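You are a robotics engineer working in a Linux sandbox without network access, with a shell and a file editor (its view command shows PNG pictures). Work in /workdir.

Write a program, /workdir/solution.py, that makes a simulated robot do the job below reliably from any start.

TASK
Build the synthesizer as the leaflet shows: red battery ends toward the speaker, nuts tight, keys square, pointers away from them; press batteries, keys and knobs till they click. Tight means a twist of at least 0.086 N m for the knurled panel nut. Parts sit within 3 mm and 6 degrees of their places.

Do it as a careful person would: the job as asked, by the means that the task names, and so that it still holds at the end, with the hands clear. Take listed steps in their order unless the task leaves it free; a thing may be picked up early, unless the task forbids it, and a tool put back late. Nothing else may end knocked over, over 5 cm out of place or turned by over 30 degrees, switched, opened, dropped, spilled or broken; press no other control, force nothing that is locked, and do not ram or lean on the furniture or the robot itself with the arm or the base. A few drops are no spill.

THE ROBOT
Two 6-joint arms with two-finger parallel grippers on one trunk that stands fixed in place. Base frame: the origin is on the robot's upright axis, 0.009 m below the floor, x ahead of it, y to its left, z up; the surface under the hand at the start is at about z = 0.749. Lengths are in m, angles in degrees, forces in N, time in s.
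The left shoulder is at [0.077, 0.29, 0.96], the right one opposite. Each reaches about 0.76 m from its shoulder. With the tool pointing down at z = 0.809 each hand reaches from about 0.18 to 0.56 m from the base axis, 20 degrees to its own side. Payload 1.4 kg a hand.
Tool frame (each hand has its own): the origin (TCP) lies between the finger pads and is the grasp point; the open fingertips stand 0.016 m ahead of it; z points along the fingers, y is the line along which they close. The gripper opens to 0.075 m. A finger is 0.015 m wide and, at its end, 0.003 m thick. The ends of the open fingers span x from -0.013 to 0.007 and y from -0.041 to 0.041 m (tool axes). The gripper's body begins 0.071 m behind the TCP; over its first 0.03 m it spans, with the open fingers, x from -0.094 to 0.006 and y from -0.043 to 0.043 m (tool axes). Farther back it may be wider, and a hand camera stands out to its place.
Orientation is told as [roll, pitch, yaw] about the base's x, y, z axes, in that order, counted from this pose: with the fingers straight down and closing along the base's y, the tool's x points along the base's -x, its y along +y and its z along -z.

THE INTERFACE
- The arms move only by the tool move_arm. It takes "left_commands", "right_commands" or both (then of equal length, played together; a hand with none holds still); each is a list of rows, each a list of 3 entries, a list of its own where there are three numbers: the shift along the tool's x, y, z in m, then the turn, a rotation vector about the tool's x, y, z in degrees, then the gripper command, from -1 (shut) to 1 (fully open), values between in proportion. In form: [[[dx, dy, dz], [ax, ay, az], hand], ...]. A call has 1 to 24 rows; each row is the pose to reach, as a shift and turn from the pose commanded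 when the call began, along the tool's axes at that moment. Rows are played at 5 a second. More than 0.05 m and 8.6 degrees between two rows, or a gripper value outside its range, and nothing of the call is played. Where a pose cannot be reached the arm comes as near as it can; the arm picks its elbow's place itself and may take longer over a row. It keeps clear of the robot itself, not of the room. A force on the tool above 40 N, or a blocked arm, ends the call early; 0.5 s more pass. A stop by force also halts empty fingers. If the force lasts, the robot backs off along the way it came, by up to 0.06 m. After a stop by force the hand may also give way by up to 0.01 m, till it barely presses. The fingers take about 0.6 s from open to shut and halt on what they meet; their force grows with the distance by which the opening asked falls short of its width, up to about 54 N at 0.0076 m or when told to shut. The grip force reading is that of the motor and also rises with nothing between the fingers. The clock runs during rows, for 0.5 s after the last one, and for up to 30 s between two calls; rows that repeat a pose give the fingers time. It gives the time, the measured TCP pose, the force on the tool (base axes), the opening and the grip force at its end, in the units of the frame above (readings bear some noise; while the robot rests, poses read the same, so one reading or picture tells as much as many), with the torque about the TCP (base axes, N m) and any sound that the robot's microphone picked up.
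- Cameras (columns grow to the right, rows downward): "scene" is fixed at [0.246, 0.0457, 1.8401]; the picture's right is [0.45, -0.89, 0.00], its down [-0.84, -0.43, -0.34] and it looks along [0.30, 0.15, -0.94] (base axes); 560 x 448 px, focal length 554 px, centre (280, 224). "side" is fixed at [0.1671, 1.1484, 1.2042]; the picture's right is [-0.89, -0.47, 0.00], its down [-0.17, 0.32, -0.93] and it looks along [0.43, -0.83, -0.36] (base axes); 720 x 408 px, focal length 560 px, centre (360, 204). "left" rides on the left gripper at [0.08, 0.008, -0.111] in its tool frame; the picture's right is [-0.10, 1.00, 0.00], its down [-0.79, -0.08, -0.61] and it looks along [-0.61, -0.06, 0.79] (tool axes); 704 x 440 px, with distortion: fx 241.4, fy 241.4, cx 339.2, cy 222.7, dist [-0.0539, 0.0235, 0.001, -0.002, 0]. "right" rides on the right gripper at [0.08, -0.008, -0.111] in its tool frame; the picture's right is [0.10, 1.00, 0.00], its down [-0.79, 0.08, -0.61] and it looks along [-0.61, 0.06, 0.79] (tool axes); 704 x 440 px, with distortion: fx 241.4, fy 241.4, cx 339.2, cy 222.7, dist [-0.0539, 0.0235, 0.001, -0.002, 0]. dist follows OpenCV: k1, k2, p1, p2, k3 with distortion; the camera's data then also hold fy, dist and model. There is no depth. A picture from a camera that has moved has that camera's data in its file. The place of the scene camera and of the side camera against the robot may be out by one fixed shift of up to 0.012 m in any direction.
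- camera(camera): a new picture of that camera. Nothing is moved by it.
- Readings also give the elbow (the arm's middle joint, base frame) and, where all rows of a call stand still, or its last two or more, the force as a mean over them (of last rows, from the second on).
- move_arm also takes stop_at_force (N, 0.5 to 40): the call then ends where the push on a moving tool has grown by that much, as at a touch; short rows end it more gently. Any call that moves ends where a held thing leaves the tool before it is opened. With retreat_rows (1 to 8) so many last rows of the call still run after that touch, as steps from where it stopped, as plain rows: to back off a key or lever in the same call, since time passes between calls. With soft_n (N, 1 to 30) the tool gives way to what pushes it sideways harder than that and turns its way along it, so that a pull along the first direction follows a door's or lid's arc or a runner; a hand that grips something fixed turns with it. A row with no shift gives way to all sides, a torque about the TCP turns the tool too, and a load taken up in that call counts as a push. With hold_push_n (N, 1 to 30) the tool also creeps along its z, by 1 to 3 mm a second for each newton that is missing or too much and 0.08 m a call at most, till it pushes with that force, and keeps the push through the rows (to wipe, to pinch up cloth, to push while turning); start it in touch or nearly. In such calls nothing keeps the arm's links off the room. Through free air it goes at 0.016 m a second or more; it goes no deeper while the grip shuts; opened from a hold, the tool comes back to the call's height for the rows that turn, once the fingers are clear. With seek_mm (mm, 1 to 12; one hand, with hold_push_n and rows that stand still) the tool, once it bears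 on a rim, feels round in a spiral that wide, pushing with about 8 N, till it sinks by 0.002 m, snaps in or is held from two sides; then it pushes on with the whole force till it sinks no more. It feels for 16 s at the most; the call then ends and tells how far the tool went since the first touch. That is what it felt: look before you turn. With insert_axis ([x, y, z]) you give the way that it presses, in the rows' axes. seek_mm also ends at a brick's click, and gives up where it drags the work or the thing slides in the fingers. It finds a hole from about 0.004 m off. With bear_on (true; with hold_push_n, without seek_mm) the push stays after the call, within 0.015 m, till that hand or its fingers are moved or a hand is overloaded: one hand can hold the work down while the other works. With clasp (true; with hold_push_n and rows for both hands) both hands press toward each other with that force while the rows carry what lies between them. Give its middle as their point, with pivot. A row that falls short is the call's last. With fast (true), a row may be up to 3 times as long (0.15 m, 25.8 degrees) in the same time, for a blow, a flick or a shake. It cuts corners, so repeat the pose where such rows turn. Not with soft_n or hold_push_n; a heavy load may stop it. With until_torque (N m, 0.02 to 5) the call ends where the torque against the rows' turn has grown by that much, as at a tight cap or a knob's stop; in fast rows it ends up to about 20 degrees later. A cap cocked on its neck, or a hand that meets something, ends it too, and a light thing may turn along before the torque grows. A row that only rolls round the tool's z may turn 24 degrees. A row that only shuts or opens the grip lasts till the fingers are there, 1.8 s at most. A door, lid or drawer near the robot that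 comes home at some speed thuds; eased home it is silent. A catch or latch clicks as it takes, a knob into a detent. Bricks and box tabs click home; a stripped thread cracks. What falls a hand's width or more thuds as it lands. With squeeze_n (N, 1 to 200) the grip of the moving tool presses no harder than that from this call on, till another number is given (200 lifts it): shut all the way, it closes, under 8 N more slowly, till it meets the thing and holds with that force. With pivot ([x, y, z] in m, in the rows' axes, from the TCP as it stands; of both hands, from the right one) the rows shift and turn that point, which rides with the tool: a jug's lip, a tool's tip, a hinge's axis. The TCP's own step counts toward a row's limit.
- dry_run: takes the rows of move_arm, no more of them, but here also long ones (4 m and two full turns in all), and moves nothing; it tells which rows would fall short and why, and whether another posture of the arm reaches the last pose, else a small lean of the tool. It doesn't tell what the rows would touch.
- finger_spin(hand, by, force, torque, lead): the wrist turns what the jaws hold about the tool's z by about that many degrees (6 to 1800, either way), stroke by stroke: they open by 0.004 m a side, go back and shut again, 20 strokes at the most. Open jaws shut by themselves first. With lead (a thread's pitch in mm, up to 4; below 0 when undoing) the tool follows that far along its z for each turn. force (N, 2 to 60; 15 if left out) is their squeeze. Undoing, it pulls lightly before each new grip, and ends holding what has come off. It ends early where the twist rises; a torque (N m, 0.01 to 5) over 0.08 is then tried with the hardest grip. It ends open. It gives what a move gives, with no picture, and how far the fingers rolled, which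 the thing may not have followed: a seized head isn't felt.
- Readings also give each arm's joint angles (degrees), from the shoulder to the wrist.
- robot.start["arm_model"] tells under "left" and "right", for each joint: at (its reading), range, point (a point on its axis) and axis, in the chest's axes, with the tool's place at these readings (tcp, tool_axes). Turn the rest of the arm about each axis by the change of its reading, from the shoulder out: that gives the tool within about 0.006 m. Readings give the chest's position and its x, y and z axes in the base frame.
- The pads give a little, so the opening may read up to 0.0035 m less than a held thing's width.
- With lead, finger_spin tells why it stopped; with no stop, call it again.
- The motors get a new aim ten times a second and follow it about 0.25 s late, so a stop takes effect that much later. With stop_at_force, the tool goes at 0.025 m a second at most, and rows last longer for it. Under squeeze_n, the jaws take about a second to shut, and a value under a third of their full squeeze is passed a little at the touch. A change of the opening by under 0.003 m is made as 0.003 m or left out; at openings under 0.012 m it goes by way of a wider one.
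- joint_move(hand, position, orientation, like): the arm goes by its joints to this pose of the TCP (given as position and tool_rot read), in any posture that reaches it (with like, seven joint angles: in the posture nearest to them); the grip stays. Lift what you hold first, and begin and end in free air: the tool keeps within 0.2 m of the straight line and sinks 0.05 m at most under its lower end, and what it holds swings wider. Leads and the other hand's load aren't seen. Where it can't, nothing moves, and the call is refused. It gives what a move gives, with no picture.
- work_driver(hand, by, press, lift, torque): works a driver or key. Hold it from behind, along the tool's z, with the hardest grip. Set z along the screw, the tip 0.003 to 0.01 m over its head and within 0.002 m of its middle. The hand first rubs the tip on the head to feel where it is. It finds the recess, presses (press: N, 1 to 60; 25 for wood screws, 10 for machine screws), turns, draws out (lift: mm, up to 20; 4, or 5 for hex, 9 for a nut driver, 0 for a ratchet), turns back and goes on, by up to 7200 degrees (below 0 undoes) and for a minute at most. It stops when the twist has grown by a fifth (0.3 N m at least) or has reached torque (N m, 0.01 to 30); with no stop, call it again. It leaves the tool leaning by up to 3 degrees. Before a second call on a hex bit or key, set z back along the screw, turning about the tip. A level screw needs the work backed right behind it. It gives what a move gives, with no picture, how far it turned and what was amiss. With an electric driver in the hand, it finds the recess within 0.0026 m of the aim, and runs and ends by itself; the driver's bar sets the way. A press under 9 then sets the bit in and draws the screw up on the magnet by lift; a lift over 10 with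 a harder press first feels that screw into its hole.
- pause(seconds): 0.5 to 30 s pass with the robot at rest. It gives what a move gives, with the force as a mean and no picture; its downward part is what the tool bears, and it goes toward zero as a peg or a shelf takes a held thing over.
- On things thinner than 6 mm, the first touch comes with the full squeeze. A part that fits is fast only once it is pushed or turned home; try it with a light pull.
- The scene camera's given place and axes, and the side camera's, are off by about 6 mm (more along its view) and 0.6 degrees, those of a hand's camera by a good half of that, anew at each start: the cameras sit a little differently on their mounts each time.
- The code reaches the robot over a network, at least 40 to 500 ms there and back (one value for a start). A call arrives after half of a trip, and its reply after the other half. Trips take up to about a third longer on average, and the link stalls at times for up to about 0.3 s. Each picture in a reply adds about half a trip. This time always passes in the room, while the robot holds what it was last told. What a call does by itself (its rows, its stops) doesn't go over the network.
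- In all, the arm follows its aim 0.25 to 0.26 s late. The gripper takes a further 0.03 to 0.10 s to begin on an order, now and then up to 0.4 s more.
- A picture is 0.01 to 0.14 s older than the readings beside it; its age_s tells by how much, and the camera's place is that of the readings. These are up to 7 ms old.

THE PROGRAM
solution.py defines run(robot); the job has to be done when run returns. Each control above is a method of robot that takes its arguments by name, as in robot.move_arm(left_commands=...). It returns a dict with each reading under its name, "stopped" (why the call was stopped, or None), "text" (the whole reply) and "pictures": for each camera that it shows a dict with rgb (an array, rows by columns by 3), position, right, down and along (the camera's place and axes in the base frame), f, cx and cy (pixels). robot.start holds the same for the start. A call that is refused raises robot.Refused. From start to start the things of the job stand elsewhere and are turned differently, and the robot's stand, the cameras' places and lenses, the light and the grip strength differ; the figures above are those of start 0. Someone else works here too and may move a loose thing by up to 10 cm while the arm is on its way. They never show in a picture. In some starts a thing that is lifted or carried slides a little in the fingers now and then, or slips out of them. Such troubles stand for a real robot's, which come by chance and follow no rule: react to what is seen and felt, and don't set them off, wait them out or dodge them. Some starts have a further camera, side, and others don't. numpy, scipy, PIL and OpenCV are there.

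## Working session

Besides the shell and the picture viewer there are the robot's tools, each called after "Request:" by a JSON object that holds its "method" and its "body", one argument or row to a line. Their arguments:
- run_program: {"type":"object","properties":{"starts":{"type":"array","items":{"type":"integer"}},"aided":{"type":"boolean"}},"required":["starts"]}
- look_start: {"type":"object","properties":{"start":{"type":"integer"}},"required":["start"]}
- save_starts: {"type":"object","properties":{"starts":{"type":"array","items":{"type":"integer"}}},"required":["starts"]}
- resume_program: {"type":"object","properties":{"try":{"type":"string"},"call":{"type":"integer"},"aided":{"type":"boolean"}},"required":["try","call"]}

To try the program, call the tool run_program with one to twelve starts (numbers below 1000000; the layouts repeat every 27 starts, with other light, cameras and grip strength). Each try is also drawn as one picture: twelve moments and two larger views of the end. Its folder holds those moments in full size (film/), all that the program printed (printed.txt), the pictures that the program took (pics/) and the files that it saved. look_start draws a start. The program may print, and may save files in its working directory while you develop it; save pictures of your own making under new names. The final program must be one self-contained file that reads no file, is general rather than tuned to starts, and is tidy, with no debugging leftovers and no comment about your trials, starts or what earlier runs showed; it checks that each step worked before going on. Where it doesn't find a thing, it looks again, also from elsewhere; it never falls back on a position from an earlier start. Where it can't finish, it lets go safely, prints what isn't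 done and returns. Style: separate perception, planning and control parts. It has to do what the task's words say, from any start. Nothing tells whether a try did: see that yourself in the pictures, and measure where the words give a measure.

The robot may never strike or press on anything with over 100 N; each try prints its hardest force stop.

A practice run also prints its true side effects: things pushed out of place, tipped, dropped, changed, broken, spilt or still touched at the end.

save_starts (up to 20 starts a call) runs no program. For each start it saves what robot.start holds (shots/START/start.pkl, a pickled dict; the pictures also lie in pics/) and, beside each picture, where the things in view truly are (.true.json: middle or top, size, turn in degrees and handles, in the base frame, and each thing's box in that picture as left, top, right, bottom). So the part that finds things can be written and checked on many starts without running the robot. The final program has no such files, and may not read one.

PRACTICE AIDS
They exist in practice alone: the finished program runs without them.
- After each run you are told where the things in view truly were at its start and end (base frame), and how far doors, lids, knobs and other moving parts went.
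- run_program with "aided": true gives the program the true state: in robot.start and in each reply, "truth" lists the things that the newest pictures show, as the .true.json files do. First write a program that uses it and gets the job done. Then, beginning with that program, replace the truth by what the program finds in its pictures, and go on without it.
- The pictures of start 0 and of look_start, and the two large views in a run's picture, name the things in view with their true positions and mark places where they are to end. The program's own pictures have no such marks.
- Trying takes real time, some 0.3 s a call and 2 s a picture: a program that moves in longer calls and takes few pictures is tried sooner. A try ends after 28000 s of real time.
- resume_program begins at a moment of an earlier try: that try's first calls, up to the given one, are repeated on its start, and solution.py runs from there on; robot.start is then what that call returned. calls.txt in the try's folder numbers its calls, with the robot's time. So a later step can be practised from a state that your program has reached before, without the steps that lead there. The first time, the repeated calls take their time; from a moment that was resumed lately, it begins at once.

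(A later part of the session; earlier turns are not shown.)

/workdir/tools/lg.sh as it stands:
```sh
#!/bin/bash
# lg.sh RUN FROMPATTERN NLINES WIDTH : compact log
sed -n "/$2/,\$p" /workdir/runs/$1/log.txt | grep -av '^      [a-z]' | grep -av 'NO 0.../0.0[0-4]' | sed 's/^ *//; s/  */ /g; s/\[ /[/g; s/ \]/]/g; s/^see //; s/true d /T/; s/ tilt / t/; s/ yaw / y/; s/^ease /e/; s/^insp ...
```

```bash
cd /workdir && sed -n 1,270p parts/h_job.py
```

```text
# =============================================================================
# The job 1: looking around
# =============================================================================

NUDGED = doubt((5, 5, 0), (0, 0, 3))
SHOVED = doubt((25, 12, 0), (0, 0, 5))
SLID = doubt(6, 14)


class Lookout:
    """Takes the cameras to where something is to be seen. One arm works at a time; the other waits aside."""
    # Bearing and distance from the shoulder, height over the table, outward tilt.
    PARKED = {"left": (50, 250, 185, 0), "right": (-50, 250, 185, 0)}
    ROUNDS = {
        "left": [(50, 260, 140, 0), (40, 460, 150, 10), (18, 470, 215, 15), (15, 340, 140, 0), (0, 250, 140, 0),
                 (-15, 460, 150, 10), (-25, 330, 225, 0), (-42, 460, 140, 10), (-50, 260, 140, 0)],
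        "right": [(-10, 260, 140, 0), (-5, 460, 150, 10), (20, 470, 215, 15), (42, 460, 140, 10), (22, 360, 140, 0),
                  (45, 260, 140, 0), (15, 230, 140, 0)]}

    def __init__(self, robot, scene, planner):
        self.robot, self.scene, self.planner = robot, scene, planner
        self.finder = Finder(scene)
        self.arms = {}
        self.arms.update({side: Arm(robot, scene, side, self.arms) for side in SHOULDERS})
        self.active = None
        self.random = np.random.default_rng(0)
        self.rounds_made = 0

    def posture(self, side, bearing, distance, height, tilt):
        place = shift(*SHOULDERS[side][:2], self.scene.table.pose[Z, 3] + height) @ turn(Z, bearing) @ shift(distance)
        return solve_joints(side, place @ turn(Y, -tilt) @ FINGERS_DOWN)

    def spread_arms(self):
        for side in ("right", "left"):
            self.arms[side].jump(self.posture(side, *self.PARKED[side]))

    def use(self, side):
        """Parks the arm that worked last, unless it is this one."""
        if self.active not in (side, None):
            self.arms[self.active].travel(self.posture(self.active, *self.PARKED[self.active]))
        self.active = side
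        return self.arms.get(side)

    def shoot(self, arm):
        shot = self.scene.shot(arm.side, self.robot.camera(camera=arm.side)["pictures"][arm.side])
        self.scene.recall(shot)
        if arm.opening:
            self.scene.track_fingers(shot)
        self.scene.mask_gripper(shot)
        return shot

    def shoot_from(self, side, joints):
        arm = self.use(side)
        arm.opening = 75
        arm.travel(joints)
        return self.shoot(arm)

    def circle(self, target, slant, swings=(-52, 0, 52)):
        """Shots of a point from several sides."""
        side = min(SHOULDERS, key=lambda side: norm(target - SHOULDERS[side]) - 60 * (side == self.active))
        tools = [self.planner.vantage(side, target, swing + self.random.uniform(-8, 8), slant) for swing in swings]
        return [self.shoot_from(side, self.arms[side].joints_for(tool)) for cost, tool in tools if np.isfinite(cost)]

    def follow(self, body, shots, leeway=None):
        """Tracks a body through shots, nearest first; gives how many of them show it."""
        scene, count = self.scene, 0
        for shot in sorted(shots, key=lambda shot: norm(shot.picture.reported[:3, 3] - body.pose[:3, 3])):
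            scene.recall(shot)
            count += scene.track(shot, body, 0.47, 0.25, None if count else leeway) is not None
        return count

    def views(self, shots):
        """The shots, each with its camera's pose as the long things in it tell."""
        scene, views = self.scene, []
        for shot in shots:
            scene.recall(shot)
            for body in scene.known():
                if body.kind in LONG_KINDS:
                    scene.track(shot, body, 0.42, 0.2, 4 * NUDGED if body.kind == "tray" else None)
            views.append(scene.recall(shot))
        return views

    def see_stack(self, shot, leeway=NUDGED):
        """Tracks the plinth with the layers on it; tells whether any of them shows."""
        self.scene.plinth.loosen(0.02 * NUDGED)
        seen = False
        for body in self.scene.layers():
            seen |= self.scene.track(shot, body, FAINTLY_SEEN, 0.05, None if seen else leeway) is not None
        return seen

    def find_long(self, body, shots):
        """Looks for a long thing where it was, else all over the shots. A covered plinth is found by its top layer."""
        scene = self.scene
        top = scene.layers()[0] if body is scene.plinth else body
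        if body.parent:
            body.loosen(NUDGED)
            if self.follow(top, shots, None if body.kind == "tray" else SLID if top is body else SHOVED):
                return True
        if top is body:
            rises = (0, 30) if body.kind in RESTS else (0,)
            return any(self.finder.long_thing(body, shots, rise) and self.follow(body, shots) for rise in rises)
        seat = top.local
        found = self.finder.long_thing(top, shots, seat[Z, 3] - RESTS[top.kind][0])
        if found:
            body.put(scene.table, flat_under(top.local @ inv(seat)), NUDGED)
        top.put(body, seat, doubt(0.5, 0.3))
        return found and self.follow(top, shots) > 0

    def survey(self):
        """Looks over the whole table with both hands, each time from other places, and finds all loose things."""
        scene, shots = self.scene, []
        loose = [part for part in scene.parts if part.kind not in LONG_KINDS and part.parent is not scene.plinth]
        for part in loose:
            part.parent = None
        for (side, stops), tray, others in zip(self.ROUNDS.items(), scene.trays, ([scene.plinth, scene.board], [scene.panel])):
            change = self.random.uniform([-8, -20, 0, 0], [8, 0, 25, 5]) * min(self.rounds_made, 1)
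            own = [self.shoot_from(side, self.posture(side, *stop + change)) for stop in stops]
            if self.find_long(tray, own):
                own += sum((self.circle(point, 17, [0]) for point in carry(tray.pose, [[70, -70, 15], [70, 70, 15]])), [])
            for body in others:
                if body.parent is not scene.plinth:
                    self.find_long(body, own)
            shots += own
        self.rounds_made += 1
        for body in [scene.plinth, scene.board, scene.panel, *scene.trays]:
            if body.parent is None:
                self.find_long(body, shots)
        views = self.views(shots)
        for name in LOOKS:
            alike = [part for part in loose if part.name == name]
            if alike:
                self.finder.small_parts(alike, views)
        scene.catch_up()

    def inspect(self, part, seat=None):
        """Looks closely at a part where it was last seen, and searches the table if it isn't there."""
        scene = self.scene
        for attempt in range(4):
            if part.parent is None:
                self.survey()
            if part.parent:
                last = part.pose
                shots = self.circle(last[:3, 3], 17 if part.kind in LONG_KINDS else 36)
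                if part.kind in LONG_KINDS:
                    found = self.find_long(part, shots)
                    views = [scene.recall(shot) for shot in shots]
                else:
                    scene.plinth.loosen(0.2 * NUDGED)
                    views, home = self.views(shots), scene.plinth.pose @ seat
                    found = self.finder.small_parts([part], views, [home] * int(apart(home, last, 0) < 60))
                scene.catch_up()
                if not found:
                    self.finder.mistaken.append(last[:3, 3])
                    part.parent = None
                elif attempt or apart(part.pose, last, 0) < 50:
                    return self.finder.neighbours(part, views)
        raise Lost(f"the {part.name} isn't to be found")


# =============================================================================
# The job 2: handling the parts
# =============================================================================

class Hands:
    """Takes, fits, lays down, presses and tightens, and checks each of these."""
    SQUEEZE = {"battery": 40, "speaker": 30}

    def __init__(self, scene, planner, lookout):
        self.scene, self.planner, self.lookout = scene, planner, lookout
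        self.taken_from = self.as_taken = None
        self.missed = []

    def approach(self, part, move):
        """Brings the hand down to a part, looking on the way that it still lies there.

        A part that was missed here before and then found here again only hides in the hand's shadow.
        """
        arm, grip, where = self.lookout.use(move.side), move.grasp.grips, part.pose[:3, 3]
        arm.opening = move.grasp.opening
        arm.hover(part.pose @ grip)
        part.loosen(doubt((1, 1, 0), (0, 0, 1), part.pose))
        seen = self.scene.track(self.lookout.shoot(arm), part, 0.36, leeway=doubt((4, 4, 0), (0, 0, 3), part.pose))
        if not seen and all(norm(where - earlier) > 8 for earlier in self.missed):
            self.missed.append(where)
            raise Setback(f"the {part.name} isn't where it was")
        arm.settle(shift(z=16) @ part.pose @ grip, 1.2)
        self.scene.track(self.lookout.shoot(arm), part, 0.36)
        return arm

    def pick(self, part, move):
        arm, grasp = self.approach(part, move), move.grasp
        if (abs(arm.reach(part.pose @ grasp.grips)) > [3.5, 3.5, 6.5 if part.kind in ON_STEMS else 3.5]).any():
            raise Setback(f"the fingers don't get around the {part.name}")
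        if abs(arm.grip(self.SQUEEZE.get(part.kind, 200)) + 1 - grasp.width) > max(3.2, grasp.opening - grasp.width - 16):
            raise Setback(f"the {part.name} isn't well between the fingers")
        # The pads centre and square the part; along them it stays as it lay.
        held = moved(np.eye(4), twist_between(arm.model.pose, part.pose @ grasp.grips) * [1, 0, 1, 0, 1, 0]) @ inv(grasp.grips)
        from_tips = adjoint(inv(held) @ shift(z=FINGERTIP - 2))
        spin = 7 if part.kind == "knob" or grasp.width < 10 else 1.5
        self.taken_from = Move(0, move.side, grasp._replace(eased=grasp.grips), part.pose, False)
        self.as_taken = held, from_tips @ doubt((0.9, 0.3, 0.6), (1.2, 1.5, spin)) @ from_tips.T
        arm.load, arm.snapped = part.put(arm.model, *self.as_taken), False
        arm.lift(30)
        self.check_grip(arm)

    def holds(self, arm):
        return arm.model.opening > 0.7 * self.taken_from.grasp.width - 2

    def check_grip(self, arm):
        if not self.holds(arm):
            raise Setback(f"the {arm.load.name} has slipped out")

    def see_load(self, arm, shot):
        """Finds how the load sits in the fingers: as it was taken, or slid down from there; tells whether it shows."""
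        part, last, (taken, spread) = arm.load, arm.load.local, self.as_taken
        seen = self.scene.track(shot, part.put(arm.model, taken, spread), 0.4, leeway=doubt((1.5, 0.3, 4), (3, 4, 3), last))
        if part.kind not in RESTS:
            seen = seen and (part.local - taken)[Z, 3] > -5
        elif not seen:
            seen = self.scene.track(shot, part, 0.4, leeway=doubt((10, 0.5, 8), (3, 8, 3), last))
            self.as_taken = part.local, spread
        if not seen:
            part.put(arm.model, last, spread)
        return bool(seen)

    def let_go(self, arm, parent, opening):
        part, place = arm.load, arm.load.pose
        part.put(parent, inv(parent.pose) @ place, doubt(1.5, 2))
        if part is self.scene.plinth:
            part.put(parent, flat_under(part.local), NUDGED)
        arm.open_to(opening)
        arm.lift(HOVER)

    def lay(self, part, move):
        """Sets the held part down on a free place."""
        arm, tool = self.lookout.arms[move.side], move.goal @ move.grasp.eased
        arm.hover(tool)
        self.see_load(arm, self.lookout.shoot(arm))
        lowest, floor = (carry(place, part.shape.points)[:, Z].min() for place in (tool @ part.local, move.goal))
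        tool = shift(z=min(floor - lowest, 8) - 0.5) @ tool
        with contextlib.suppress(Setback):
            arm.ease(tool, 5)
        if (arm.model.pose - tool)[Z, 3] > 7 and move is not self.taken_from:
            self.planner.obstructed.append(carry(move.goal, 0.7 * part.shape.points))
            raise Setback(f"something lies under the {part.name}")
        self.let_go(arm, self.scene.table, move.grasp.opening)

    def drag(self, part, move):
        """Drags a flat part along with the fingertips."""
        arm, grip = self.approach(part, move), move.grasp.grips
        arm.ease(shift(z=-5) @ part.pose @ grip, 3)
        arm.pull(part.pose @ grip, move.goal @ grip)
        part.put(self.scene.table, inv(self.scene.table.pose) @ move.goal, NUDGED)
        arm.lift(HOVER)

    def fit(self, part, move):
        """Lowers the held part onto its seat, and lets go once it has sunk in."""
        arm, plinth, lookout = self.lookout.arms[move.side], self.scene.plinth, self.lookout
        seat, clear = inv(plinth.pose) @ move.goal, CLEAR_OF_SEAT[part.kind]

        def tool(ahead, above):
            place = plinth.pose @ shift(z=above) @ seat @ inv(part.local)
            return shift(*ahead * unit(place[:2, X])) @ place

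        def height():
            return (inv(plinth.pose) @ part.pose - seat)[Z, 3]

        arm.hover(self.planner.beside(move.side, tool(0, 0), clear + 25) if part.kind in RESTS else tool(0, 0), clear + 25)
        if not lookout.see_stack(lookout.shoot(arm), SHOVED):
            raise Displaced("the plinth isn't where it was")
```

```bash
cd /workdir && sed -n 271,520p parts/h_job.py; cat dev/log.py dev/job.py dev/verdict.py
```

```text
        for offset in (0, -1.4, 1.4, -3, 3):
            self.check_grip(arm)
            for _ in range(3):
                aimed = tool(offset, clear)
                arm.settle(aimed)
                shot = lookout.shoot(arm)
                if not self.see_load(arm, shot) and part.kind in RESTS:
                    raise Setback(f"the {part.name} hangs askew")
                if not lookout.see_stack(shot) and part.kind not in RESTS:
                    raise Displaced("the plinth isn't under the hand")
                if apart(aimed @ part.local, tool(offset, clear) @ part.local, max(part.shape.radius, 25)) < 1:
                    break
            arm.snapped = False
            arm.ease(tool(offset, -3), 2)
            rim = height()
            for radii in ((0.5, 3), (3, 4.5), (4.5, 6)) if SUNK_IN[part.kind] < rim else ():
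                arm.rub(tool(offset, rim), *radii)
                if height() < rim - 2:
                    arm.ease(tool(offset, -3), 2)
                    break
            if part.kind in CLICKING and height() < SUNK_IN[part.kind] + 1:
                arm.press((10, 17, 24))
            if arm.snapped or height() < SUNK_IN[part.kind]:
                self.let_go(arm, plinth, move.grasp.opening - 4)
                return arm.snapped
            arm.lift(clear + 3)
        raise Setback(f"the {part.name} doesn't go onto its seat")

    def push_home(self, part):
        """Presses a part that sits on its seat with the shut fingertips; tells whether it snapped."""
        move = self.planner.fingertips_on(part)
        arm, top = self.lookout.use(move.side), inv(self.scene.plinth.pose) @ move.goal @ move.grasp.grips
        arm.opening = 0
        arm.hover(move.goal @ move.grasp.grips, 25)
        if not self.lookout.see_stack(self.lookout.shoot(arm)):
            raise Displaced("the plinth isn't where it was")
        arm.settle(shift(z=7) @ self.scene.plinth.pose @ top, 1)
        arm.snapped = False
        arm.ease(shift(z=-4) @ self.scene.plinth.pose @ top, 2)
        arm.press((12, 20, 27, 33, 37))
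        arm.lift(HOVER)
        return arm.snapped

    def tighten(self, nut, seat):
        """Turns a nut down stroke by stroke till it resists, then gives it a firm last twist."""
        plinth, lookout = self.scene.plinth, self.lookout
        side = min(SHOULDERS, key=lambda side: norm(nut.pose[:3, 3] - SHOULDERS[side]))
        arm, rise = lookout.use(side), np.clip(nut.local[Z, 3] - seat[Z, 3], 0, NUT_TRAVEL)

        def tool(angle, height):
            place = shift(*carry(plinth.pose @ seat, [0, 0, rise + 11.5 + height])[0])
            return place @ turn(Z, heading(place[:3, 3] - SHOULDERS[side]) + angle) @ FINGERS_DOWN

        def sweep(start, end, step, height):
            angles = np.linspace(start, end, 2 + int(abs(end - start) / step))
            return np.array([arm.joints_for(tool(angle, height)) for angle in angles])

        arm.opening = 30
        arm.hover(tool(STROKE, 0), 22)
        for _ in range(24):
            if not lookout.see_stack(lookout.shoot(arm)):
                raise Displaced("the plinth isn't where it was")
            arm.settle(tool(STROKE, 0), 1.2)
            if abs(arm.grip(30) - 15.5) > 2.5:
                raise Setback("the nut isn't between the fingers")
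            resisted = arm.wind(sweep(STROKE, -STROKE, 7.9, -5))
            angle = wrapped(heading(arm.model.pose[:3, X]) - heading(tool(0, 0)[:3, X]))
            tight = resisted and angle > STROKE - 35 and arm.wrench(arm.joints_for(tool(angle, -10)), NUT_TWIST)
            arm.open_to(30)
            if tight:
                arm.lift(HOVER)
                return True
            rise = max(rise - NUT_PITCH * (STROKE - angle) / 360, 0)
            arm.play(list(sweep(angle, STROKE, 12, 0)), fast=True)
        raise Setback("the nut doesn't get tight")

    def recover(self):
        """After a setback: puts a held part back where it lay, and brings the hand clear."""
        arm = self.lookout.arms[self.lookout.active or "left"]
        for last_chance in (False, False, True):
            try:
                if arm.load and not last_chance:
                    arm.play([arm.aim] * 4)
                if arm.load and arm.snapped:
                    self.let_go(arm, self.scene.plinth, self.taken_from.grasp.opening - 4)
                elif arm.load and (last_chance or not self.holds(arm)):
                    arm.load.put(self.scene.table, flat_under(arm.load.pose) @ shift(z=10 * (arm.load.kind != "plinth")), NUDGED)
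                    arm.open_to(min(arm.model.opening + 10, 75))
                    arm.lift(20)
                elif arm.load:
                    self.lay(arm.load, self.planner.set_aside(arm.load, self.taken_from))
                else:
                    arm.open_to(max(arm.opening, min(arm.model.opening + 8, 75) * (arm.opening == 0)))
                    arm.lift(20)
                return
            except Setback:
                continue


# =============================================================================
# The job 3: the leaflet's steps
# =============================================================================

def sits(kind, miss, proud):
    """Whether a part that is off its seat by this pose stands square on it, at most that much too high."""
    askew = abs(wrapped(heading(miss[:3, X]), {"speaker": 1, "nut": 1, "key": 90}.get(kind, 360)))
    tilt = abs(np.degrees(miss[Z, X])) if kind == "battery" else lean(miss)
    aside, steepest = (3, 3) if kind in RESTS else (5.5, 14) if kind in ON_STEMS else (4, 8)
    return norm(miss[:2, 3]) < aside and -5 < miss[Z, 3] < proud and askew < 6 and tilt < steepest


class Assembly:
    ATTEMPTS = 12

    def __init__(self, robot):
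        self.scene = scene = Scene(robot.start)
        self.planner = Planner(scene)
        self.lookout = Lookout(robot, scene, self.planner)
        self.hands = Hands(scene, self.planner, self.lookout)
        self.to_do, self.clicked = list(scene.parts[1:]), []
        self.drags = 0

    def build(self):
        self.lookout.spread_arms()
        self.bring_plinth(25)
        done = []
        for seat in SEATS:
            alike = [part for part in self.to_do if part.name == self.to_do[0].name]
            leftmost = max(alike, key=lambda part: part.pose[Y, 3] if part.parent else -np.inf)
            self.install(leftmost, seat)
            done.append((leftmost, seat))
        for part, seat in self.amiss(done):
            if part in self.clicked:
                print(f"The {part.name} has clicked home, but doesn't show square on its seat.")
            else:
                self.to_do.append(part)
                self.install(part, seat, part.kind == "nut")

    def amiss(self, done):
        """A last look over the work; gives the parts on the panel that don't show on their seats."""
        plinth, lookout, wrong = self.scene.plinth, self.lookout, []
        views = lookout.views(sum((lookout.circle(point, 25, (-40, 40)) for point in carry(plinth.pose, [[-60, 0, 60], [60, 0, 60]])), []))
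        for part, seat in done:
            if part.kind in ON_STEMS:
                score, place, _ = lookout.finder.confirm(part, views, part.pose)
                if score < Finder.LEAST or not sits(part.kind, inv(plinth.pose @ seat) @ place, 3):
                    wrong.append((part, seat))
        self.scene.catch_up()
        return wrong

    def bring_plinth(self, near_enough):
        """Finds the plinth and, as long as its clips lie open to the hand, stands it where both hands can work on it."""
        plinth, shunned = self.scene.plinth, []
        for attempt in range(self.ATTEMPTS):
            try:
                self.lookout.inspect(plinth)
                if self.scene.speaker.parent is plinth:
                    return
                if lean(plinth.pose) > 3:
                    self.planner.obstructed.append(carry(plinth.pose, 0.7 * plinth.shape.points))
                places = self.planner.work_places()
                if lean(plinth.pose) < 3 and apart(places, plinth.pose, STUDS[1]).min() < near_enough + 10 * attempt:
                    return
                move = self.planner.next_move(plinth, places, shunned)
                shunned.append(plinth.pose @ move.grasp.grips)
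                self.hands.pick(plinth, move)
                shunned.pop()
                self.hands.lay(plinth, move)
            except Setback:
                self.hands.recover()
        raise Lost("the plinth can't be brought within reach")

    def install(self, part, seat, fast=False):
        """Brings a part onto its seat, by way of free places where need be, and makes it fast."""
        plinth, shunned, in_view, efforts = self.scene.plinth, [], False, 0

        def seated(proud=SUNK_IN[part.kind] + 1.5):
            return sits(part.kind, inv(plinth.pose @ seat) @ part.pose, proud)

        for _ in range(self.ATTEMPTS):
            move = None
            try:
                if not in_view:
                    self.lookout.inspect(part, seat)
                if seated():
                    if fast and efforts > 1 or seated(2.5) and (fast or efforts > 2 or part.kind not in (*CLICKING, "nut")):
                        break
                    part.put(plinth, inv(plinth.pose) @ part.pose, doubt(0.5, 0.5))
                    fast = self.hands.tighten(part, seat) if part.kind == "nut" else self.hands.push_home(part)
                    part.local[:3, 3], efforts = seat[:3, 3], efforts + 1
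                else:
                    move, fast = self.plan(part, seat, shunned), False
                    tried = part.pose @ move.grasp.grips
                    if move.grasp.width == 0:
                        self.hands.drag(part, move)
                    else:
                        self.hands.pick(part, move)
                        fast = self.hands.fit(part, move) if move.final else self.hands.lay(part, move)
                if fast and part.kind in CLICKING:
                    self.clicked.append(part)
                    break
                in_view = part.parent is plinth and (fast or move) and self.glance(part) and seated()
            except (Setback, LinAlgError) as setback:
                self.hands.recover()
                in_view = False
                if isinstance(setback, Displaced):
                    self.bring_plinth(60)
                elif move:
                    shunned.append(tried)
                    self.lookout.finder.mistaken.append(tried[:3, 3])
        else:
            raise Lost(f"the {part.name} can't be brought home")
        self.to_do.remove(part.put(plinth, seat, doubt(0.3, 0.15)))

    def plan(self, part, seat, shunned):
        goals = combine(self.scene.plinth.pose, seat, SYMMETRIES.get(part.kind, np.eye(4)))
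        move = self.planner.next_move(part, goals, shunned)
        if part is self.scene.panel and move.cost > 8 + 2 * self.drags:
            drag = self.planner.drag(part, goals, 9 if self.drags < 2 else 20)
            if drag.cost < move.cost - 1:
                move, self.drags = drag, self.drags + 1
        if not np.isfinite(move.cost):
            raise Setback(f"the {part.name} is out of reach")
        return move

    def glance(self, part):
        """One look, from where the hand is, at a part that it has just left on the plinth."""
        shot = self.lookout.shoot(self.lookout.arms[self.lookout.active])
        part.loosen(doubt(1, 1.5))
        if not self.lookout.see_stack(shot) or not self.scene.track(shot, part, 0.45, 0.25):
            return False
        views = [self.scene.recall(shot)]
        return part.kind != "battery" or apart(self.lookout.finder.oriented(part, views, part.pose), part.pose, 0) < 1


def run(robot):
    assembly = Assembly(robot)
    try:
        assembly.build()
    except (Lost, Setback, ValueError) as reason:
        print(f"Stopped: {reason}. Not done:", ", ".join(part.name for part in assembly.to_do))
        assembly.hands.recover()
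    try:
        assembly.lookout.use(None)
    except Setback as reason:
        print("The hand could not be parked:", reason)
# ---- dev harness
import pickle, time, os, traceback
np.set_printoptions(precision=2,suppress=True,linewidth=170); cv2.setNumThreads(1)
_F=None
def log(*a):
    global _F
    if _F is None: _F=open('log.txt','w')
    print(*a,file=_F,flush=True)
class Spy:
    def __init__(s,robot):
        s.robot=robot; s.start=robot.start; s.Refused=robot.Refused; s.n=0; s.last=robot.start; s.f=open('replies.pkl','wb'); pickle.dump(robot.start,s.f)
    def __getattr__(s,name):
        def call(**kw):
            s.n+=1
            try: r=getattr(s.robot,name)(**kw)
            except s.Refused as e: log('  #',s.n,name,'REFUSED',e); pickle.dump((name,kw,str(e)),s.f); raise
            keep=dict(r); keep['pictures']={c:{**p,'rgb':cv2.imencode('.png',p['rgb'],[cv2.IMWRITE_PNG_COMPRESSION,1])[1]} for c,p in r['pictures'].items()}
            pickle.dump((name,kw,keep),s.f); s.f.flush()
            if name!='camera':
                s.last=r; t=[l for l in r['text'].split('\n') if l and not l.startswith(('left_','right_','chest','time','stop')) and 'joints allow' not in l]
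                if t or r['stopped']: log('  #',s.n,name,r['time'],(r['stopped'] or '').split('): ')[-1][:60],t)
            return r
        return call
class Hybrid:
    def __init__(s,robot):
        st=os.getcwd().split('start')[-1].split('_')[0]
        run,n=[l.split() for l in open('/workdir/resume.txt') if l.split()[0].split('start')[-1].split('_')[0]==st][-1]
        f=open(f'/workdir/runs/{run}/replies.pkl','rb'); s.start=pickle.load(f); s.R=[pickle.load(f) for _ in range(int(n))]; s.robot=robot; s.Refused=robot.Refused; s.last=s.start
    def __getattr__(s,name):
        def call(**kw):
            while name=='camera' and s.R and s.R[0][0]!='camera': s.R.pop(0)
            if not s.R: return getattr(s.robot,name)(**kw)
            if name!='camera' and s.R[0][0]=='camera': return s.last
            r=s.R.pop(0)[2]
            if not s.R: log('=== LIVE')
            if isinstance(r,str): raise s.Refused(r)
            if name!='camera': s.last=r
            return {**r,'pictures':{c:{**p,'rgb':cv2.imdecode(p['rgb'],1)} for c,p in r['pictures'].items()}}
        return call
def rel(a,b):
    t=twist_between(a,b); return np.r_[t[:3],np.degrees(t[3:])]
def tpose(t):
    T=shift(*np.multiply(t['centre'],1000))@turn(Z,t['yaw']); k=t['name'].split()[-1]
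    return T@{'plinth':shift(z=-33),'board':shift(z=-12),'panel':shift(z=-1.5)}.get(k,np.eye(4))
def polar(h,az,r,z,tilt=0,yaw=0): return shift(*SHOULDERS[h][:2],z)@turn(Z,az)@shift(r)@turn(Z,yaw)@turn(Y,-tilt)@FINGERS_DOWN
_final_run=globals().get("run")
def run(robot):
    t0=time.process_time(); spy=Spy(Hybrid(robot) if robot.start['time']>0 else robot)
    try: main(spy)
    except Exception: log(traceback.format_exc()); print('CRASH')
    import resource; log('mem',resource.getrusage(resource.RUSAGE_SELF).ru_maxrss//1024,'cpu',round(time.process_time()-t0),'calls',spy.n,'time',spy.last['time'])
_job_run=_final_run
def _ypr(T): return Rotation.from_matrix(T[:3,:3]).as_euler('ZYX',True).round(1)
def _true(b):
    c=[t for t in _TR[0] or [] if b.name in t['name']]
    if not c or not b.parent: return ''
    t=min(c,key=lambda t:norm(tpose(t)[:3,3]-b.pose[:3,3])); return f"[true d {(b.pose[:3,3]-tpose(t)[:3,3]).round(1)} yaw {wrapped(heading(b.pose[:,0])-t['yaw']):.1f} tilt {t['tilt']}]"
_TR=[None]; _SPY=[None]; _A=[None]
def _body(b): return f"{b.name} in {getattr(b.parent,'name',getattr(b.parent,'side',None))} {b.local[:3,3].round(1)} {_ypr(b.local)}"
def _fmt(a):
    if isinstance(a,Body): return a.name
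    if isinstance(a,Move): return f"Move({a.cost:.1f} {a.side} w{a.grasp.width:.0f} t{180-lean(a.grasp.grips):.0f} x{a.grasp.grips[0,3]:.0f} {'final' if a.final else 'relay'} to {a.goal[:3,3].round()} {heading(a.goal[:,0]):.0f})"
    if isinstance(a,(bool,np.bool_,int,str)): return str(a)
    if isinstance(a,float): return f'{a:.1f}'
    if isinstance(a,np.ndarray) and a.ndim==1: return str(a.round(1))
    return ''
def _wrap(cls,name,pre=False,post=None):
    f=getattr(cls,name)
    def g(self,*a,**k):
        if pre: log(f'> {name}',*map(_fmt,a),f"#{_SPY[0].n} t{_SPY[0].last['time']:.0f}")
        try: r=f(self,*a,**k)
        except (Setback,Lost) as e:
            if not hasattr(e,'seen'): e.seen=1; log('!!',name,type(e).__name__,e,f'#{_SPY[0].n}')
            raise
        if post: log(f'   {name}',_fmt(r),post(self,*a))
        return r
    setattr(cls,name,g)
def _after_survey(self): return ''.join(f'\n      {_body(b)} {_true(b)}' for b in self.scene.trays+self.scene.parts)
for _n in ('bring_plinth','install'): _wrap(Assembly,_n,True)
_wrap(Assembly,'plan')
def sits(kind,miss,proud,_f=sits):
    r=_f(kind,miss,proud); import sys; p=sys._getframe(1).f_locals['part']; log(f'   sits {r} {rel(np.eye(4),miss).round(1)} {_true(p)}'); return r
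_wrap(Assembly,'amiss',True)
for _n in ('pick','lay','drag','fit','push_home','tighten','recover'): _wrap(Hands,_n,True,(lambda *a:'') if _n in('fit','push_home') else None)
_wrap(Hands,'see_load',post=lambda s,arm,shot:rel(np.eye(4),arm.load.local@s.taken_from.grasp.grips).round(1))
_wrap(Lookout,'survey',True,_after_survey)
_wrap(Lookout,'inspect',True,lambda s,p,*a:_body(p)+_true(p))
_wrap(Finder,'long_thing',post=lambda s,b,*a:_body(b))
def _rub(self,tool,a,b,_f=Arm.rub):
    _f(self,tool,a,b); log('   rub',(self.model.pose-tool)[:3,3].round(1))
Arm.rub=_rub
_wrap(Arm,'grip',post=lambda *a:'')
_wrap(Arm,'press',post=lambda s,f:f'snapped {s.snapped}')
_wrap(Arm,'wrench',post=lambda s,*a:f"lag {(s.aim-s.model.reading)[5]:.1f} T {s.scene.readings[s.side+'_ft_torque']}")
def _ease(self,tool,mm=8,_f=Arm.ease):
    r=_f(self,tool,mm)
    import sys; L=sys._getframe(1).f_locals
    if mm<8 or norm(r)>2: log('   ease',mm,r.round(1),f"o{L['offset']}" if 'offset' in L else '')
    return r
Arm.ease=_ease
_CAP=4300
def _track(self,shot,body,*a,_f=Scene.track,**k):
    r=_f(self,shot,body,*a,**k); import sys
    if body.kind!='fingers' and sys._getframe(1).f_code.co_name not in('views','follow','long_thing'):
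        f=r or self.measure(shot,body); log(f"     see #{_SPY[0].n} {body.kind} {'' if r else 'NO '}{f.score:.2f}/{f.share:.2f}")
    return r
Scene.track=_track
def _sight(self,part,views,count,near,rise,_f=Finder.sightings):
    r=_f(self,part,views,count,near,rise); log('     sight',part.name,round(rise),*[f'{s.score:.2f}@{s.place[0,3]:.0f},{s.place[1,3]:.0f},t{lean(s.place):.0f}' for s in sorted(r,key=lambda s:-s.score)[:count+1]]); return r
Finder.sightings=_sight
def _init(self,robot,_f=Assembly.__init__): _A[0]=self; _f(self,robot)
Assembly.__init__=_init
_SF=[]
def _shot(s,side,d,_f=Scene.shot):
    if not _SF: _SF.append(open('states.pkl','wb'))
    names={id(b):i for i,b in enumerate(s.belief.members)}
    pickle.dump((_SPY[0].n,[s.belief.covariance]+[(names.get(id(b.parent)),b.local) if hasattr(b,'local') else (b.errors,b.reading,b.opening) for b in s.belief.members]),_SF[0]); _SF[0].flush()
    return _f(s,side,d)
Scene.shot=_shot
def _install(self,part,seat,*a,_f=Assembly.install):
    try: _f(self,part,seat,*a)
    except Lost:
        if part.kind not in('nut','knob','key'): raise
        log('!! SKIPPED',part.name); print('SKIPPED',part.name); self.to_do.remove(part); part.parent=part.parent or self.scene.table
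Assembly.install=_install; Assembly.ATTEMPTS=8
def main(robot):
    _SPY[0]=robot; cam=robot.camera
    def camera(**k):
        if robot.last['time']>_CAP: raise KeyError('TIME')
        r=cam(**k); _TR[0]=r.get('truth'); return r
    robot.camera=camera
    _job_run(robot); log('LEFT',len(_A[0].to_do))
def _verdict():
    seen={}
    for t in _TL[-4:]:
        P=[x for x in t or [] if 'panel' in x['name'] and 'nut' not in x['name']]
        for x in t if P else []:
            p=carry(inv(tpose(P[0])),np.multiply(x['centre'],1000))[0]; k='K' if 'knob' in x['name'] else 'k' if 'key' in x['name'] else 'n' if 'nut' in x['name'] else ''
            if abs(p[0])<130 and abs(p[1])<30 and p[2]>0 and k: seen[(k,round(p[0]/20))]=(wrapped(x['yaw']-P[0]['yaw'],{'K':360,'k':90,'n':1}[k]),p[2])
    return ' '.join(f'{k[0]}{v[0]:+.0f}/{v[1]:.0f}' for k,v in sorted(seen.items()))
_TL=[]
def _shoot(self,arm,_f=Lookout.shoot):
    r=_f(self,arm); _TL.append(_TR[0]); return r
Lookout.shoot=_shoot
def _amiss(self,*a,_f=Assembly.amiss):
    r=_f(self,*a); log('VERDICT',_verdict()); return r
Assembly.amiss=_amiss
```

```bash
cd /workdir && cat tools/lf.sh tools/tri.sh tools/ctx.sh; grep -n "^> install\|!!\|VERDICT" runs/028_start121/log.txt | cut -c1-200
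```

```text
#!/bin/bash
# lf.sh RUN FROM NLINES WIDTH : like lg.sh without sightings and settles
/workdir/tools/lg.sh $1 "$2" 2000 9000 | sed -E 's/#[0-9]+ (panel|board|plinth|nut|knob|key|battery|speaker) 0\...\/[01]\...; //g; s/#[0-9]+ (board|plinth) NO [^;]*; //g; s/e8 [^;]*; //g; s/(see_load [^;]*; )+(see_load [^;]*; )/\2/g; s/see_load/L/g; s/(grip 1[456]\.. ; ){3,}/grips; /g; s/ move_arm [0-9.]*//g; s/the torque grew[^;]*;[^;]*;/TORQUE;/g; s/(sits True [^;]*; )sits (True|False)[^;]*;/\1\2;/g; s/ to \[[0-9. -]*\] -90\)/)/; s/ #([0-9]+) t[0-9]+;/ #\1;/; s/\["(left|right) hand out of reach[^]]*\]/OOR/g' | grep -av '^> install' | head -${3:-60} | cut -c1-${4:-400}
#!/bin/bash
cd /workdir; for d in runs/$1*; do echo "== ${d#runs/} $(tail -1 $d/log.txt | cut -d' ' -f5-)"; grep -a '^!!\|^> survey\|^> push_home\|^Trace' $d/log.txt | tail -n +2 | sed 's/ Setback//; s/stopped in row.*the held thing left.*measured one/DROP/; s/ t[0-9]*$//; s/^!! //; s/^> //' | cut -c1-110 | tr '\n' ';'; echo; done
#!/bin/bash
# ctx.sh RUN [before] [after] [width]: the steps around each setback or repeated survey
/workdir/tools/lg.sh $1 'install' 3000 9000 | sed -E 's/#[0-9]+ (panel|board|plinth) 0\...\/[01]\...; //g; s/ move_arm [0-9.]*//g; s/(grip 1[456]\.. ; ){3,}/grips; /g' | grep -a -B${2:-2} -A${3:-1} '^!!\|^> survey' | cut -c1-${4:-330}
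48:> install battery  #69 t139
74:> install battery  #98 t202
86:!! fit Setback stopped in row 8 (left hand): the held thing left the tool; the commanded pose is now the measured one #115
99:> install speaker  #135 t275
132:> install circuit board  #175 t356
165:> install front panel  #224 t456
197:> install nut  #266 t550
292:> install nut  #400 t873
389:> install red knob  #534 t1180
421:> install yellow knob  #571 t1269
430:!! pick Setback the yellow knob isn't well between the fingers #583
454:> install green knob  #615 t1349
476:> install blue knob  #640 t1398
498:> install key  #666 t1451
539:> install key  #702 t1523
573:> install key  #749 t1616
614:> install key  #802 t1734
664:> install key  #857 t1846
732:VERDICT K+0/12 K+0/12 K+0/12 k+0/14 k+0/12 k+0/12 k+0/12 k+0/12 n+0/10 n+0/10
```

```bash
cd /workdir && cat tools/sv.py; cat tools/st.py; cat tools/ed.py
```

```text
# sv.py glob [k/n] [long] : replays first surveys and checks them against the truth
exec(open('/workdir/tools/replay.py').read())
runs=sorted(d.split('/')[-1] for g in sys.argv[1].split(',') for d in glob.glob('/workdir/runs/'+g)); k,n=map(int,sys.argv[2].split('/')) if len(sys.argv)>2 else (0,1)
LONG='long' in sys.argv
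if os.environ.get('PATCH'): exec(open(os.environ['PATCH']).read())
if LONG: Finder.small_parts=lambda *a:0
def records(run,_f=records):
    p=f'/tmp/sv_{run}.pkl'
    if not os.path.exists(p): S,R=_f(run); pickle.dump((S,R[:48]),open(p,'wb'))
    return pickle.load(open(p,'rb'))
for run in runs[k::n]:
    t0=time.process_time(); R=Fake(run,48); A=Assembly(R); sc=A.scene
    try: A.lookout.spread_arms(); A.lookout.survey()
    except End: print(run,'END'); continue
    T={}
    for r in [R.start]+[r[2] for r in R.R if r[0]=='camera']:
        for t in r.get('truth') or []: T[t['name'],tuple(np.round(t['centre'],2))]=t
    def d(b):
        c=[np.multiply(t['centre'],1000) for t in T.values() if b.name in t['name'] and (b.kind=='nut' or 'nut' not in t['name'])]
        return min([b.pose[:3,3]-x for x in c],key=norm) if c else None
    d0=d(sc.plinth)[:2]; bad=[]
    for b in sc.trays+sc.parts:
        if LONG and b.kind not in LONG_KINDS: continue
        if not b.parent: bad.append(b.name+'?')
        elif b.kind!='tray' and d(b) is not None and norm(d(b)[:2]-d0)>7: bad.append(f'{b.name} {norm(d(b)[:2]-d0):.0f}')
    m=sc.arms['right'].mount
    print(run[9:],(d(sc.panel)[:2]-d0).round(1),(m.local[:3,3]-SHOULDERS['right']).round(),f"sy {np.sqrt(sc.belief.covariance[19,19]):.1f} {time.process_time()-t0:.0f}s",*bad,flush=True)
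exec(open('/workdir/tools/replay.py').read())
import shutil,types
def snap(sc):
    names={id(b):i for i,b in enumerate(sc.belief.members)}
    return [sc.belief.covariance.copy()]+[(names.get(id(b.parent)),b.local.copy()) if hasattr(b,'local') else (b.errors.copy(),b.reading,b.opening) for b in sc.belief.members]
def rebuild(run):
    """replays the run's own solution and stores the state before each picture"""
    os.makedirs('/tmp/rp',exist_ok=True); G={}; exec(open(f'/workdir/runs/{run}/solution.py').read(),G); R=Fake(run); f=open(f'/workdir/runs/{run}/states.pkl','wb'); o=G['Scene'].shot
    def shot(s,side,d): pickle.dump((R.n,snap(s)),f); return o(s,side,d)
    G['Scene'].shot=shot; os.chdir('/tmp/rp')
    try: G['main'](R)
    except End: pass
    os.chdir('/workdir'); f.close()
class Run:
    def __init__(s,run):
        s.start,s.R=records(run); p=f'/workdir/runs/{run}/states.pkl'
        if not os.path.exists(p): rebuild(run)
        f=open(p,'rb'); s.S={}
        try:
            while 1: n,x=pickle.load(f); s.S[n]=x
        except Exception: pass
        s.sc=Scene(s.start)
    def shot(s,n):
        side=s.R[n-1][1]['camera']; sh=s.sc.shot(side,decode(s.R[n-1][2])['pictures'][side]); i=s.sc.belief.members.index(s.sc.arms[side])
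        sh=sh._replace(opening=s.S[n][i+1][2]); s.sc.mask_gripper(sh); return sh
    def at(s,n):
        sc=s.sc; S=s.S[n]; M=sc.belief.members
        for b,x in zip(M,S[1:]):
            if len(x)==2: b.parent=None if x[0] is None else M[x[0]]; b.local=x[1].copy()
            else: b.read(x[1],x[2]); b.errors=x[0].copy(); b.correct(np.zeros(12))
        sc.belief.covariance=S[0].astype(float); sc.readings=[r[2] for r in s.R[:n] if r[0]!='camera'][-1]
        return s.shot(n)
    def truth(s,n): return s.R[n-1][2].get('truth')
if __name__=='__main__':
    ims=[];L=[]
    for a in sys.argv[1:]:
        if 'start' in a: r=Run(a); continue
        a=str(min(r.S,key=lambda k:abs(k-int(a)))); sh=r.at(int(a)); ims.append(draw(r.sc,sh,1.3)[:400]); L.append(a)
    mont(ims,'/tmp/a.png',2,1,L)
def ed(f,*pairs):
    p=f'/workdir/parts/{f}.py' if '/' not in f else f'/workdir/{f}.py'; s=open(p).read()
    for a,b in zip(pairs[::2],pairs[1::2]):
        if isinstance(a,tuple): i=s.index(a[0]); j=s.index(a[1],i+1) if a[1] else len(s); s=s[:i]+b+s[j:]
        else:
            assert s.count(a)==1,(s.count(a),a); s=s.replace(a,b)
    open(p,'w').write(s)
```

```bash
cd /workdir && sed -n 498,540p runs/028_start121/log.txt | grep -v "see #.*\(panel\|board\|plinth\)" | cut -c1-220; sed -n 614,740p runs/028_start121/log.txt | grep -v "see #.*\(panel\|board\|plinth\)" | cut -c1-200
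```

```text
> install key  #666 t1451
> inspect key  #666 t1451
     sight key 0 0.76@537,86,t0 0.26@563,-76,t90
   inspect  key in table [537.   85.5  14.2] [ 5.2  0.  -0.1][true d [-13.   -2.5   5.5] yaw 90.2 tilt 0]
   sits False [223.4 253.  -49.   -0.1  -0.   96.2] [true d [-13.   -2.5   5.5] yaw 90.2 tilt 0]
> pick key Move(1.8 left w18 t10 x0 final to [288. 313. 807.] -91) #672 t1461
     see #674 key 0.91/1.00
     see #677 key 0.85/1.00
   grip 17.5 
> fit key Move(1.8 left w18 t10 x0 final to [288. 313. 807.] -91) #680 t1480
     see #685 key 0.74/0.54
   see_load True [-0.2 -0.   0.  -0.1 -0.7 -0.4]
     see #688 key 0.73/0.56
   see_load True [-0.1  0.  -0.   0.1 -1.4 -0.7]
   ease 2 [0.1 0.6 2.9] o0
   press  snapped False
   fit False 
     see #696 key 0.91/1.00
   sits True [-0.5  0.5 -0.   0.4 -0.8  0.1] [true d [-16.4  -2.9   4.5] yaw 90.3 tilt 0]
   sits True [-0.5  0.5 -0.   0.4 -0.8  0.1] [true d [-16.4  -2.9   4.5] yaw 90.3 tilt 0]
   sits True [-0.5  0.5 -0.   0.4 -0.8  0.1] [true d [-16.4  -2.9   4.5] yaw 90.3 tilt 0]
> push_home key #696 t1512
  # 700 move_arm 1521.3  ['heard: snap']
   ease 2 [ 0.7 -1.1  3.7] 
   press  snapped True
   push_home True 
> install key  #702 t1523
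> inspect key  #702 t1523
> install key  #802 t1734
> inspect key  #802 t1734
     sight key 0 0.73@549,-64,t0 0.19@543,-66,t90
   inspect  key in table [549.2 -64.4  14.5] [ 4.9 -0.  -0.2][true d [-13.8  -2.4   5.9] yaw 89.9 tilt 0]
   sits False [251.4 268.9 -48.7  -0.1  -0.2  96.1] [true d [-13.8  -2.4   5.9] yaw 89.9 tilt 0]
> pick key Move(3.3 right w18 t30 x-6 relay to [304.   0. 750.] 90) #809 t1746
     see #811 key 0.65/1.00
     see #813 key 0.45/1.00
   ease 8 [2.2 0.3 0.9] 
   ease 8 [1.4 0.4 1.7] 
   grip 17.1 
> lay key Move(3.3 right w18 t30 x-6 relay to [304.   0. 750.] 90) #817 t1765
     see #819 key 0.51/0.51
   see_load True [ 0.   0.1  0.3  0.2  1.7 -0.3]
   ease 5 [ 1.  -0.1  0.7] 
> inspect key  #822 t1776
     sight key 0 0.78@304,1,t0 0.37@192,-116,t90
   inspect  key in table [304.3   0.7   6.1] [90.2  0.2  0.1][true d [-14.7  -3.3   5.5] yaw 90.2 tilt 0]
   sits False [ 192.2   20.6  -57.1    0.3   -0.2 -179. ] [true d [-14.7  -3.3   5.5] yaw 90.2 tilt 0]
> pick key Move(0.3 left w18 t0 x0 final to [287. 193. 807.] 89) #828 t1787
     see #832 key 0.73/1.00
     see #834 key 0.59/1.00
   grip 17.5 
> fit key Move(0.3 left w18 t0 x0 final to [287. 193. 807.] 89) #837 t1810
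     see #842 key 0.56/0.53
   see_load True [-2.  -0.2 -0.6 -0.3  6.  -0. ]
   ease 2 [ 0.4 -0.9  2.4] o0
   press  snapped False
   fit False 
     see #850 key 0.86/1.00
   sits True [  -0.5    0.8   -3.     1.8    1.5 -179.3] [true d [-14.4  -2.9   3.6] yaw 90.8 tilt 0]
   sits True [  -0.5    0.8   -3.     1.8    1.5 -179.3] [true d [-14.4  -2.9   3.6] yaw 90.8 tilt 0]
   sits True [  -0.5    0.8   -3.     1.8    1.5 -179.3] [true d [-14.4  -2.9   3.6] yaw 90.8 tilt 0]
> push_home key #850 t1832
   ease 2 [1.1 0.5 5.6] 
  # 855 move_arm 1844.0  ['heard: snap']
   press  snapped True
   push_home True 
> install key  #857 t1846
> inspect key  #857 t1846
     sight key 0 0.75@570,-97,t0 0.26@651,-121,t44
   inspect  key in table [570.  -97.   14.2] [20.5 -0.1 -0. ][true d [-14.   -3.    5.6] yaw 0.5 tilt 0]
   sits False [243.1 289.4 -49.    0.   -0.1 111.7] [true d [-14.   -3.    5.6] yaw 0.5 tilt 0]
> pick key Move(3.3 right w18 t30 x-6 relay to [304.   0. 750.] 90) #864 t1860
     see #866 key 0.63/1.00
     see #868 key 0.46/1.00
   ease 8 [ 1.3 -0.1  2.5] 
   ease 8 [2.3 0.5 2.6] 
   ease 8 [2.4 0.6 3.2] 
   grip 17.1 
> lay key Move(3.3 right w18 t30 x-6 relay to [304.   0. 750.] 90) #873 t1883
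     see #875 key 0.50/0.53
   see_load True [ 0.5  0.2 -0.   0.2  1.8  0. ]
   ease 5 [1.  0.2 0.3] 
> inspect key  #878 t1894
     sight key 0 0.76@304,-1,t0 0.27@202,-111,t0
   inspect  key in table [304.4  -0.7   6.1] [-0.2  0.1 -0.3][true d [-14.6  -3.7   5.5] yaw -89.2 tilt 0]
   sits False [153.5  20.7 -57.1  -0.3  -0.1  90.7] [true d [-14.6  -3.7   5.5] yaw -89.2 tilt 0]
> pick key Move(0.3 left w18 t0 x0 final to [286. 153. 807.] -1) #884 t1905
     see #888 key 0.72/1.00
     see #891 key 0.57/1.00
   grip 17.5 
> fit key Move(0.3 left w18 t0 x0 final to [286. 153. 807.] -1) #894 t1931
     see #898 key 0.58/0.53
   see_load True [-1.1 -0.  -1.8  0.4  4.3 -0.9]
     see #902 key 0.50/0.52
   see_load True [-1.4  0.2 -1.3  0.2  5.8 -0.4]
   ease 2 [-0.3 -0.6  2.9] o0
   press  snapped False
   fit False 
     see #910 key 0.86/1.00
   sits True [-0.3  0.3 -2.2 -0.6 -1.2 90.1] [true d [-14.   -3.1   4.4] yaw -89.7 tilt 0]
   sits True [-0.3  0.3 -2.2 -0.6 -1.2 90.1] [true d [-14.   -3.1   4.4] yaw -89.7 tilt 0]
   sits True [-0.3  0.3 -2.2 -0.6 -1.2 90.1] [true d [-14.   -3.1   4.4] yaw -89.7 tilt 0]
> push_home key #910 t1961
  # 915 move_arm 1974.9  ['heard: snap']
   ease 2 [ 0.5 -0.1  4.9] 
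   press  snapped True
   push_home True 
> amiss  #917 t1977
   sits True [-0.3  0.1 -0.1  1.1  1.7 -0.6] [true d [-15.9  -2.3   6.6] yaw -50.0 tilt 0]
   sits True [ 0.1 -0.2  0.1  0.2 -0.9 -1.4] [true d [-15.   -2.3   6.6] yaw -23.0 tilt 0]
   sits True [-0.4 -0.1  1.1  0.4  1.1 -0.3] [true d [-15.9  -2.5   5.6] yaw 0.0 tilt 0]
   sits True [-0.3 -0.   1.   0.5 -0.1 -0.1] [true d [-15.6  -2.5   5.6] yaw 0.0 tilt 0]
   sits True [-0.2 -0.1  1.  -0.2 -0.2  0.4] [true d [-16.3  -2.5   5.6] yaw 0.0 tilt 0]
   sits True [-0.5 -0.3  1.3 -0.4  1.5  0.5] 
   sits True [-0.5  0.3 -0.2  0.9 -1.6  0.4] [true d [-16.5  -3.1   4.6] yaw 90.0 tilt 0]
   sits True [-0.2 -0.1  0.1  9.1  9.2  0.1] [true d [-16.2  -3.1   6.6] yaw 90.0 tilt 0]
   sits True [-0.   0.1 -1.4  0.8 -0.1 -0.1] [true d [-15.9  -3.1   6.6] yaw -90.0 tilt 0]
   sits True [ -0.2  -0.2  -0.6   2.1 -11.2  -1.4] [true d [-15.6  -3.1   6.6] yaw -90.0 tilt 0]
   sits True [-0.1  0.1 -1.   1.8  0.3  0.5] [true d [-15.3  -3.    6.6] yaw -180.0 tilt 0]
VERDICT K+0/12 K+0/12 K+0/12 k+0/14 k+0/12 k+0/12 k+0/12 k+0/12 n+0/10 n+0/10
LEFT 0
mem 381 cpu 126 calls 926 time 1994.1
```

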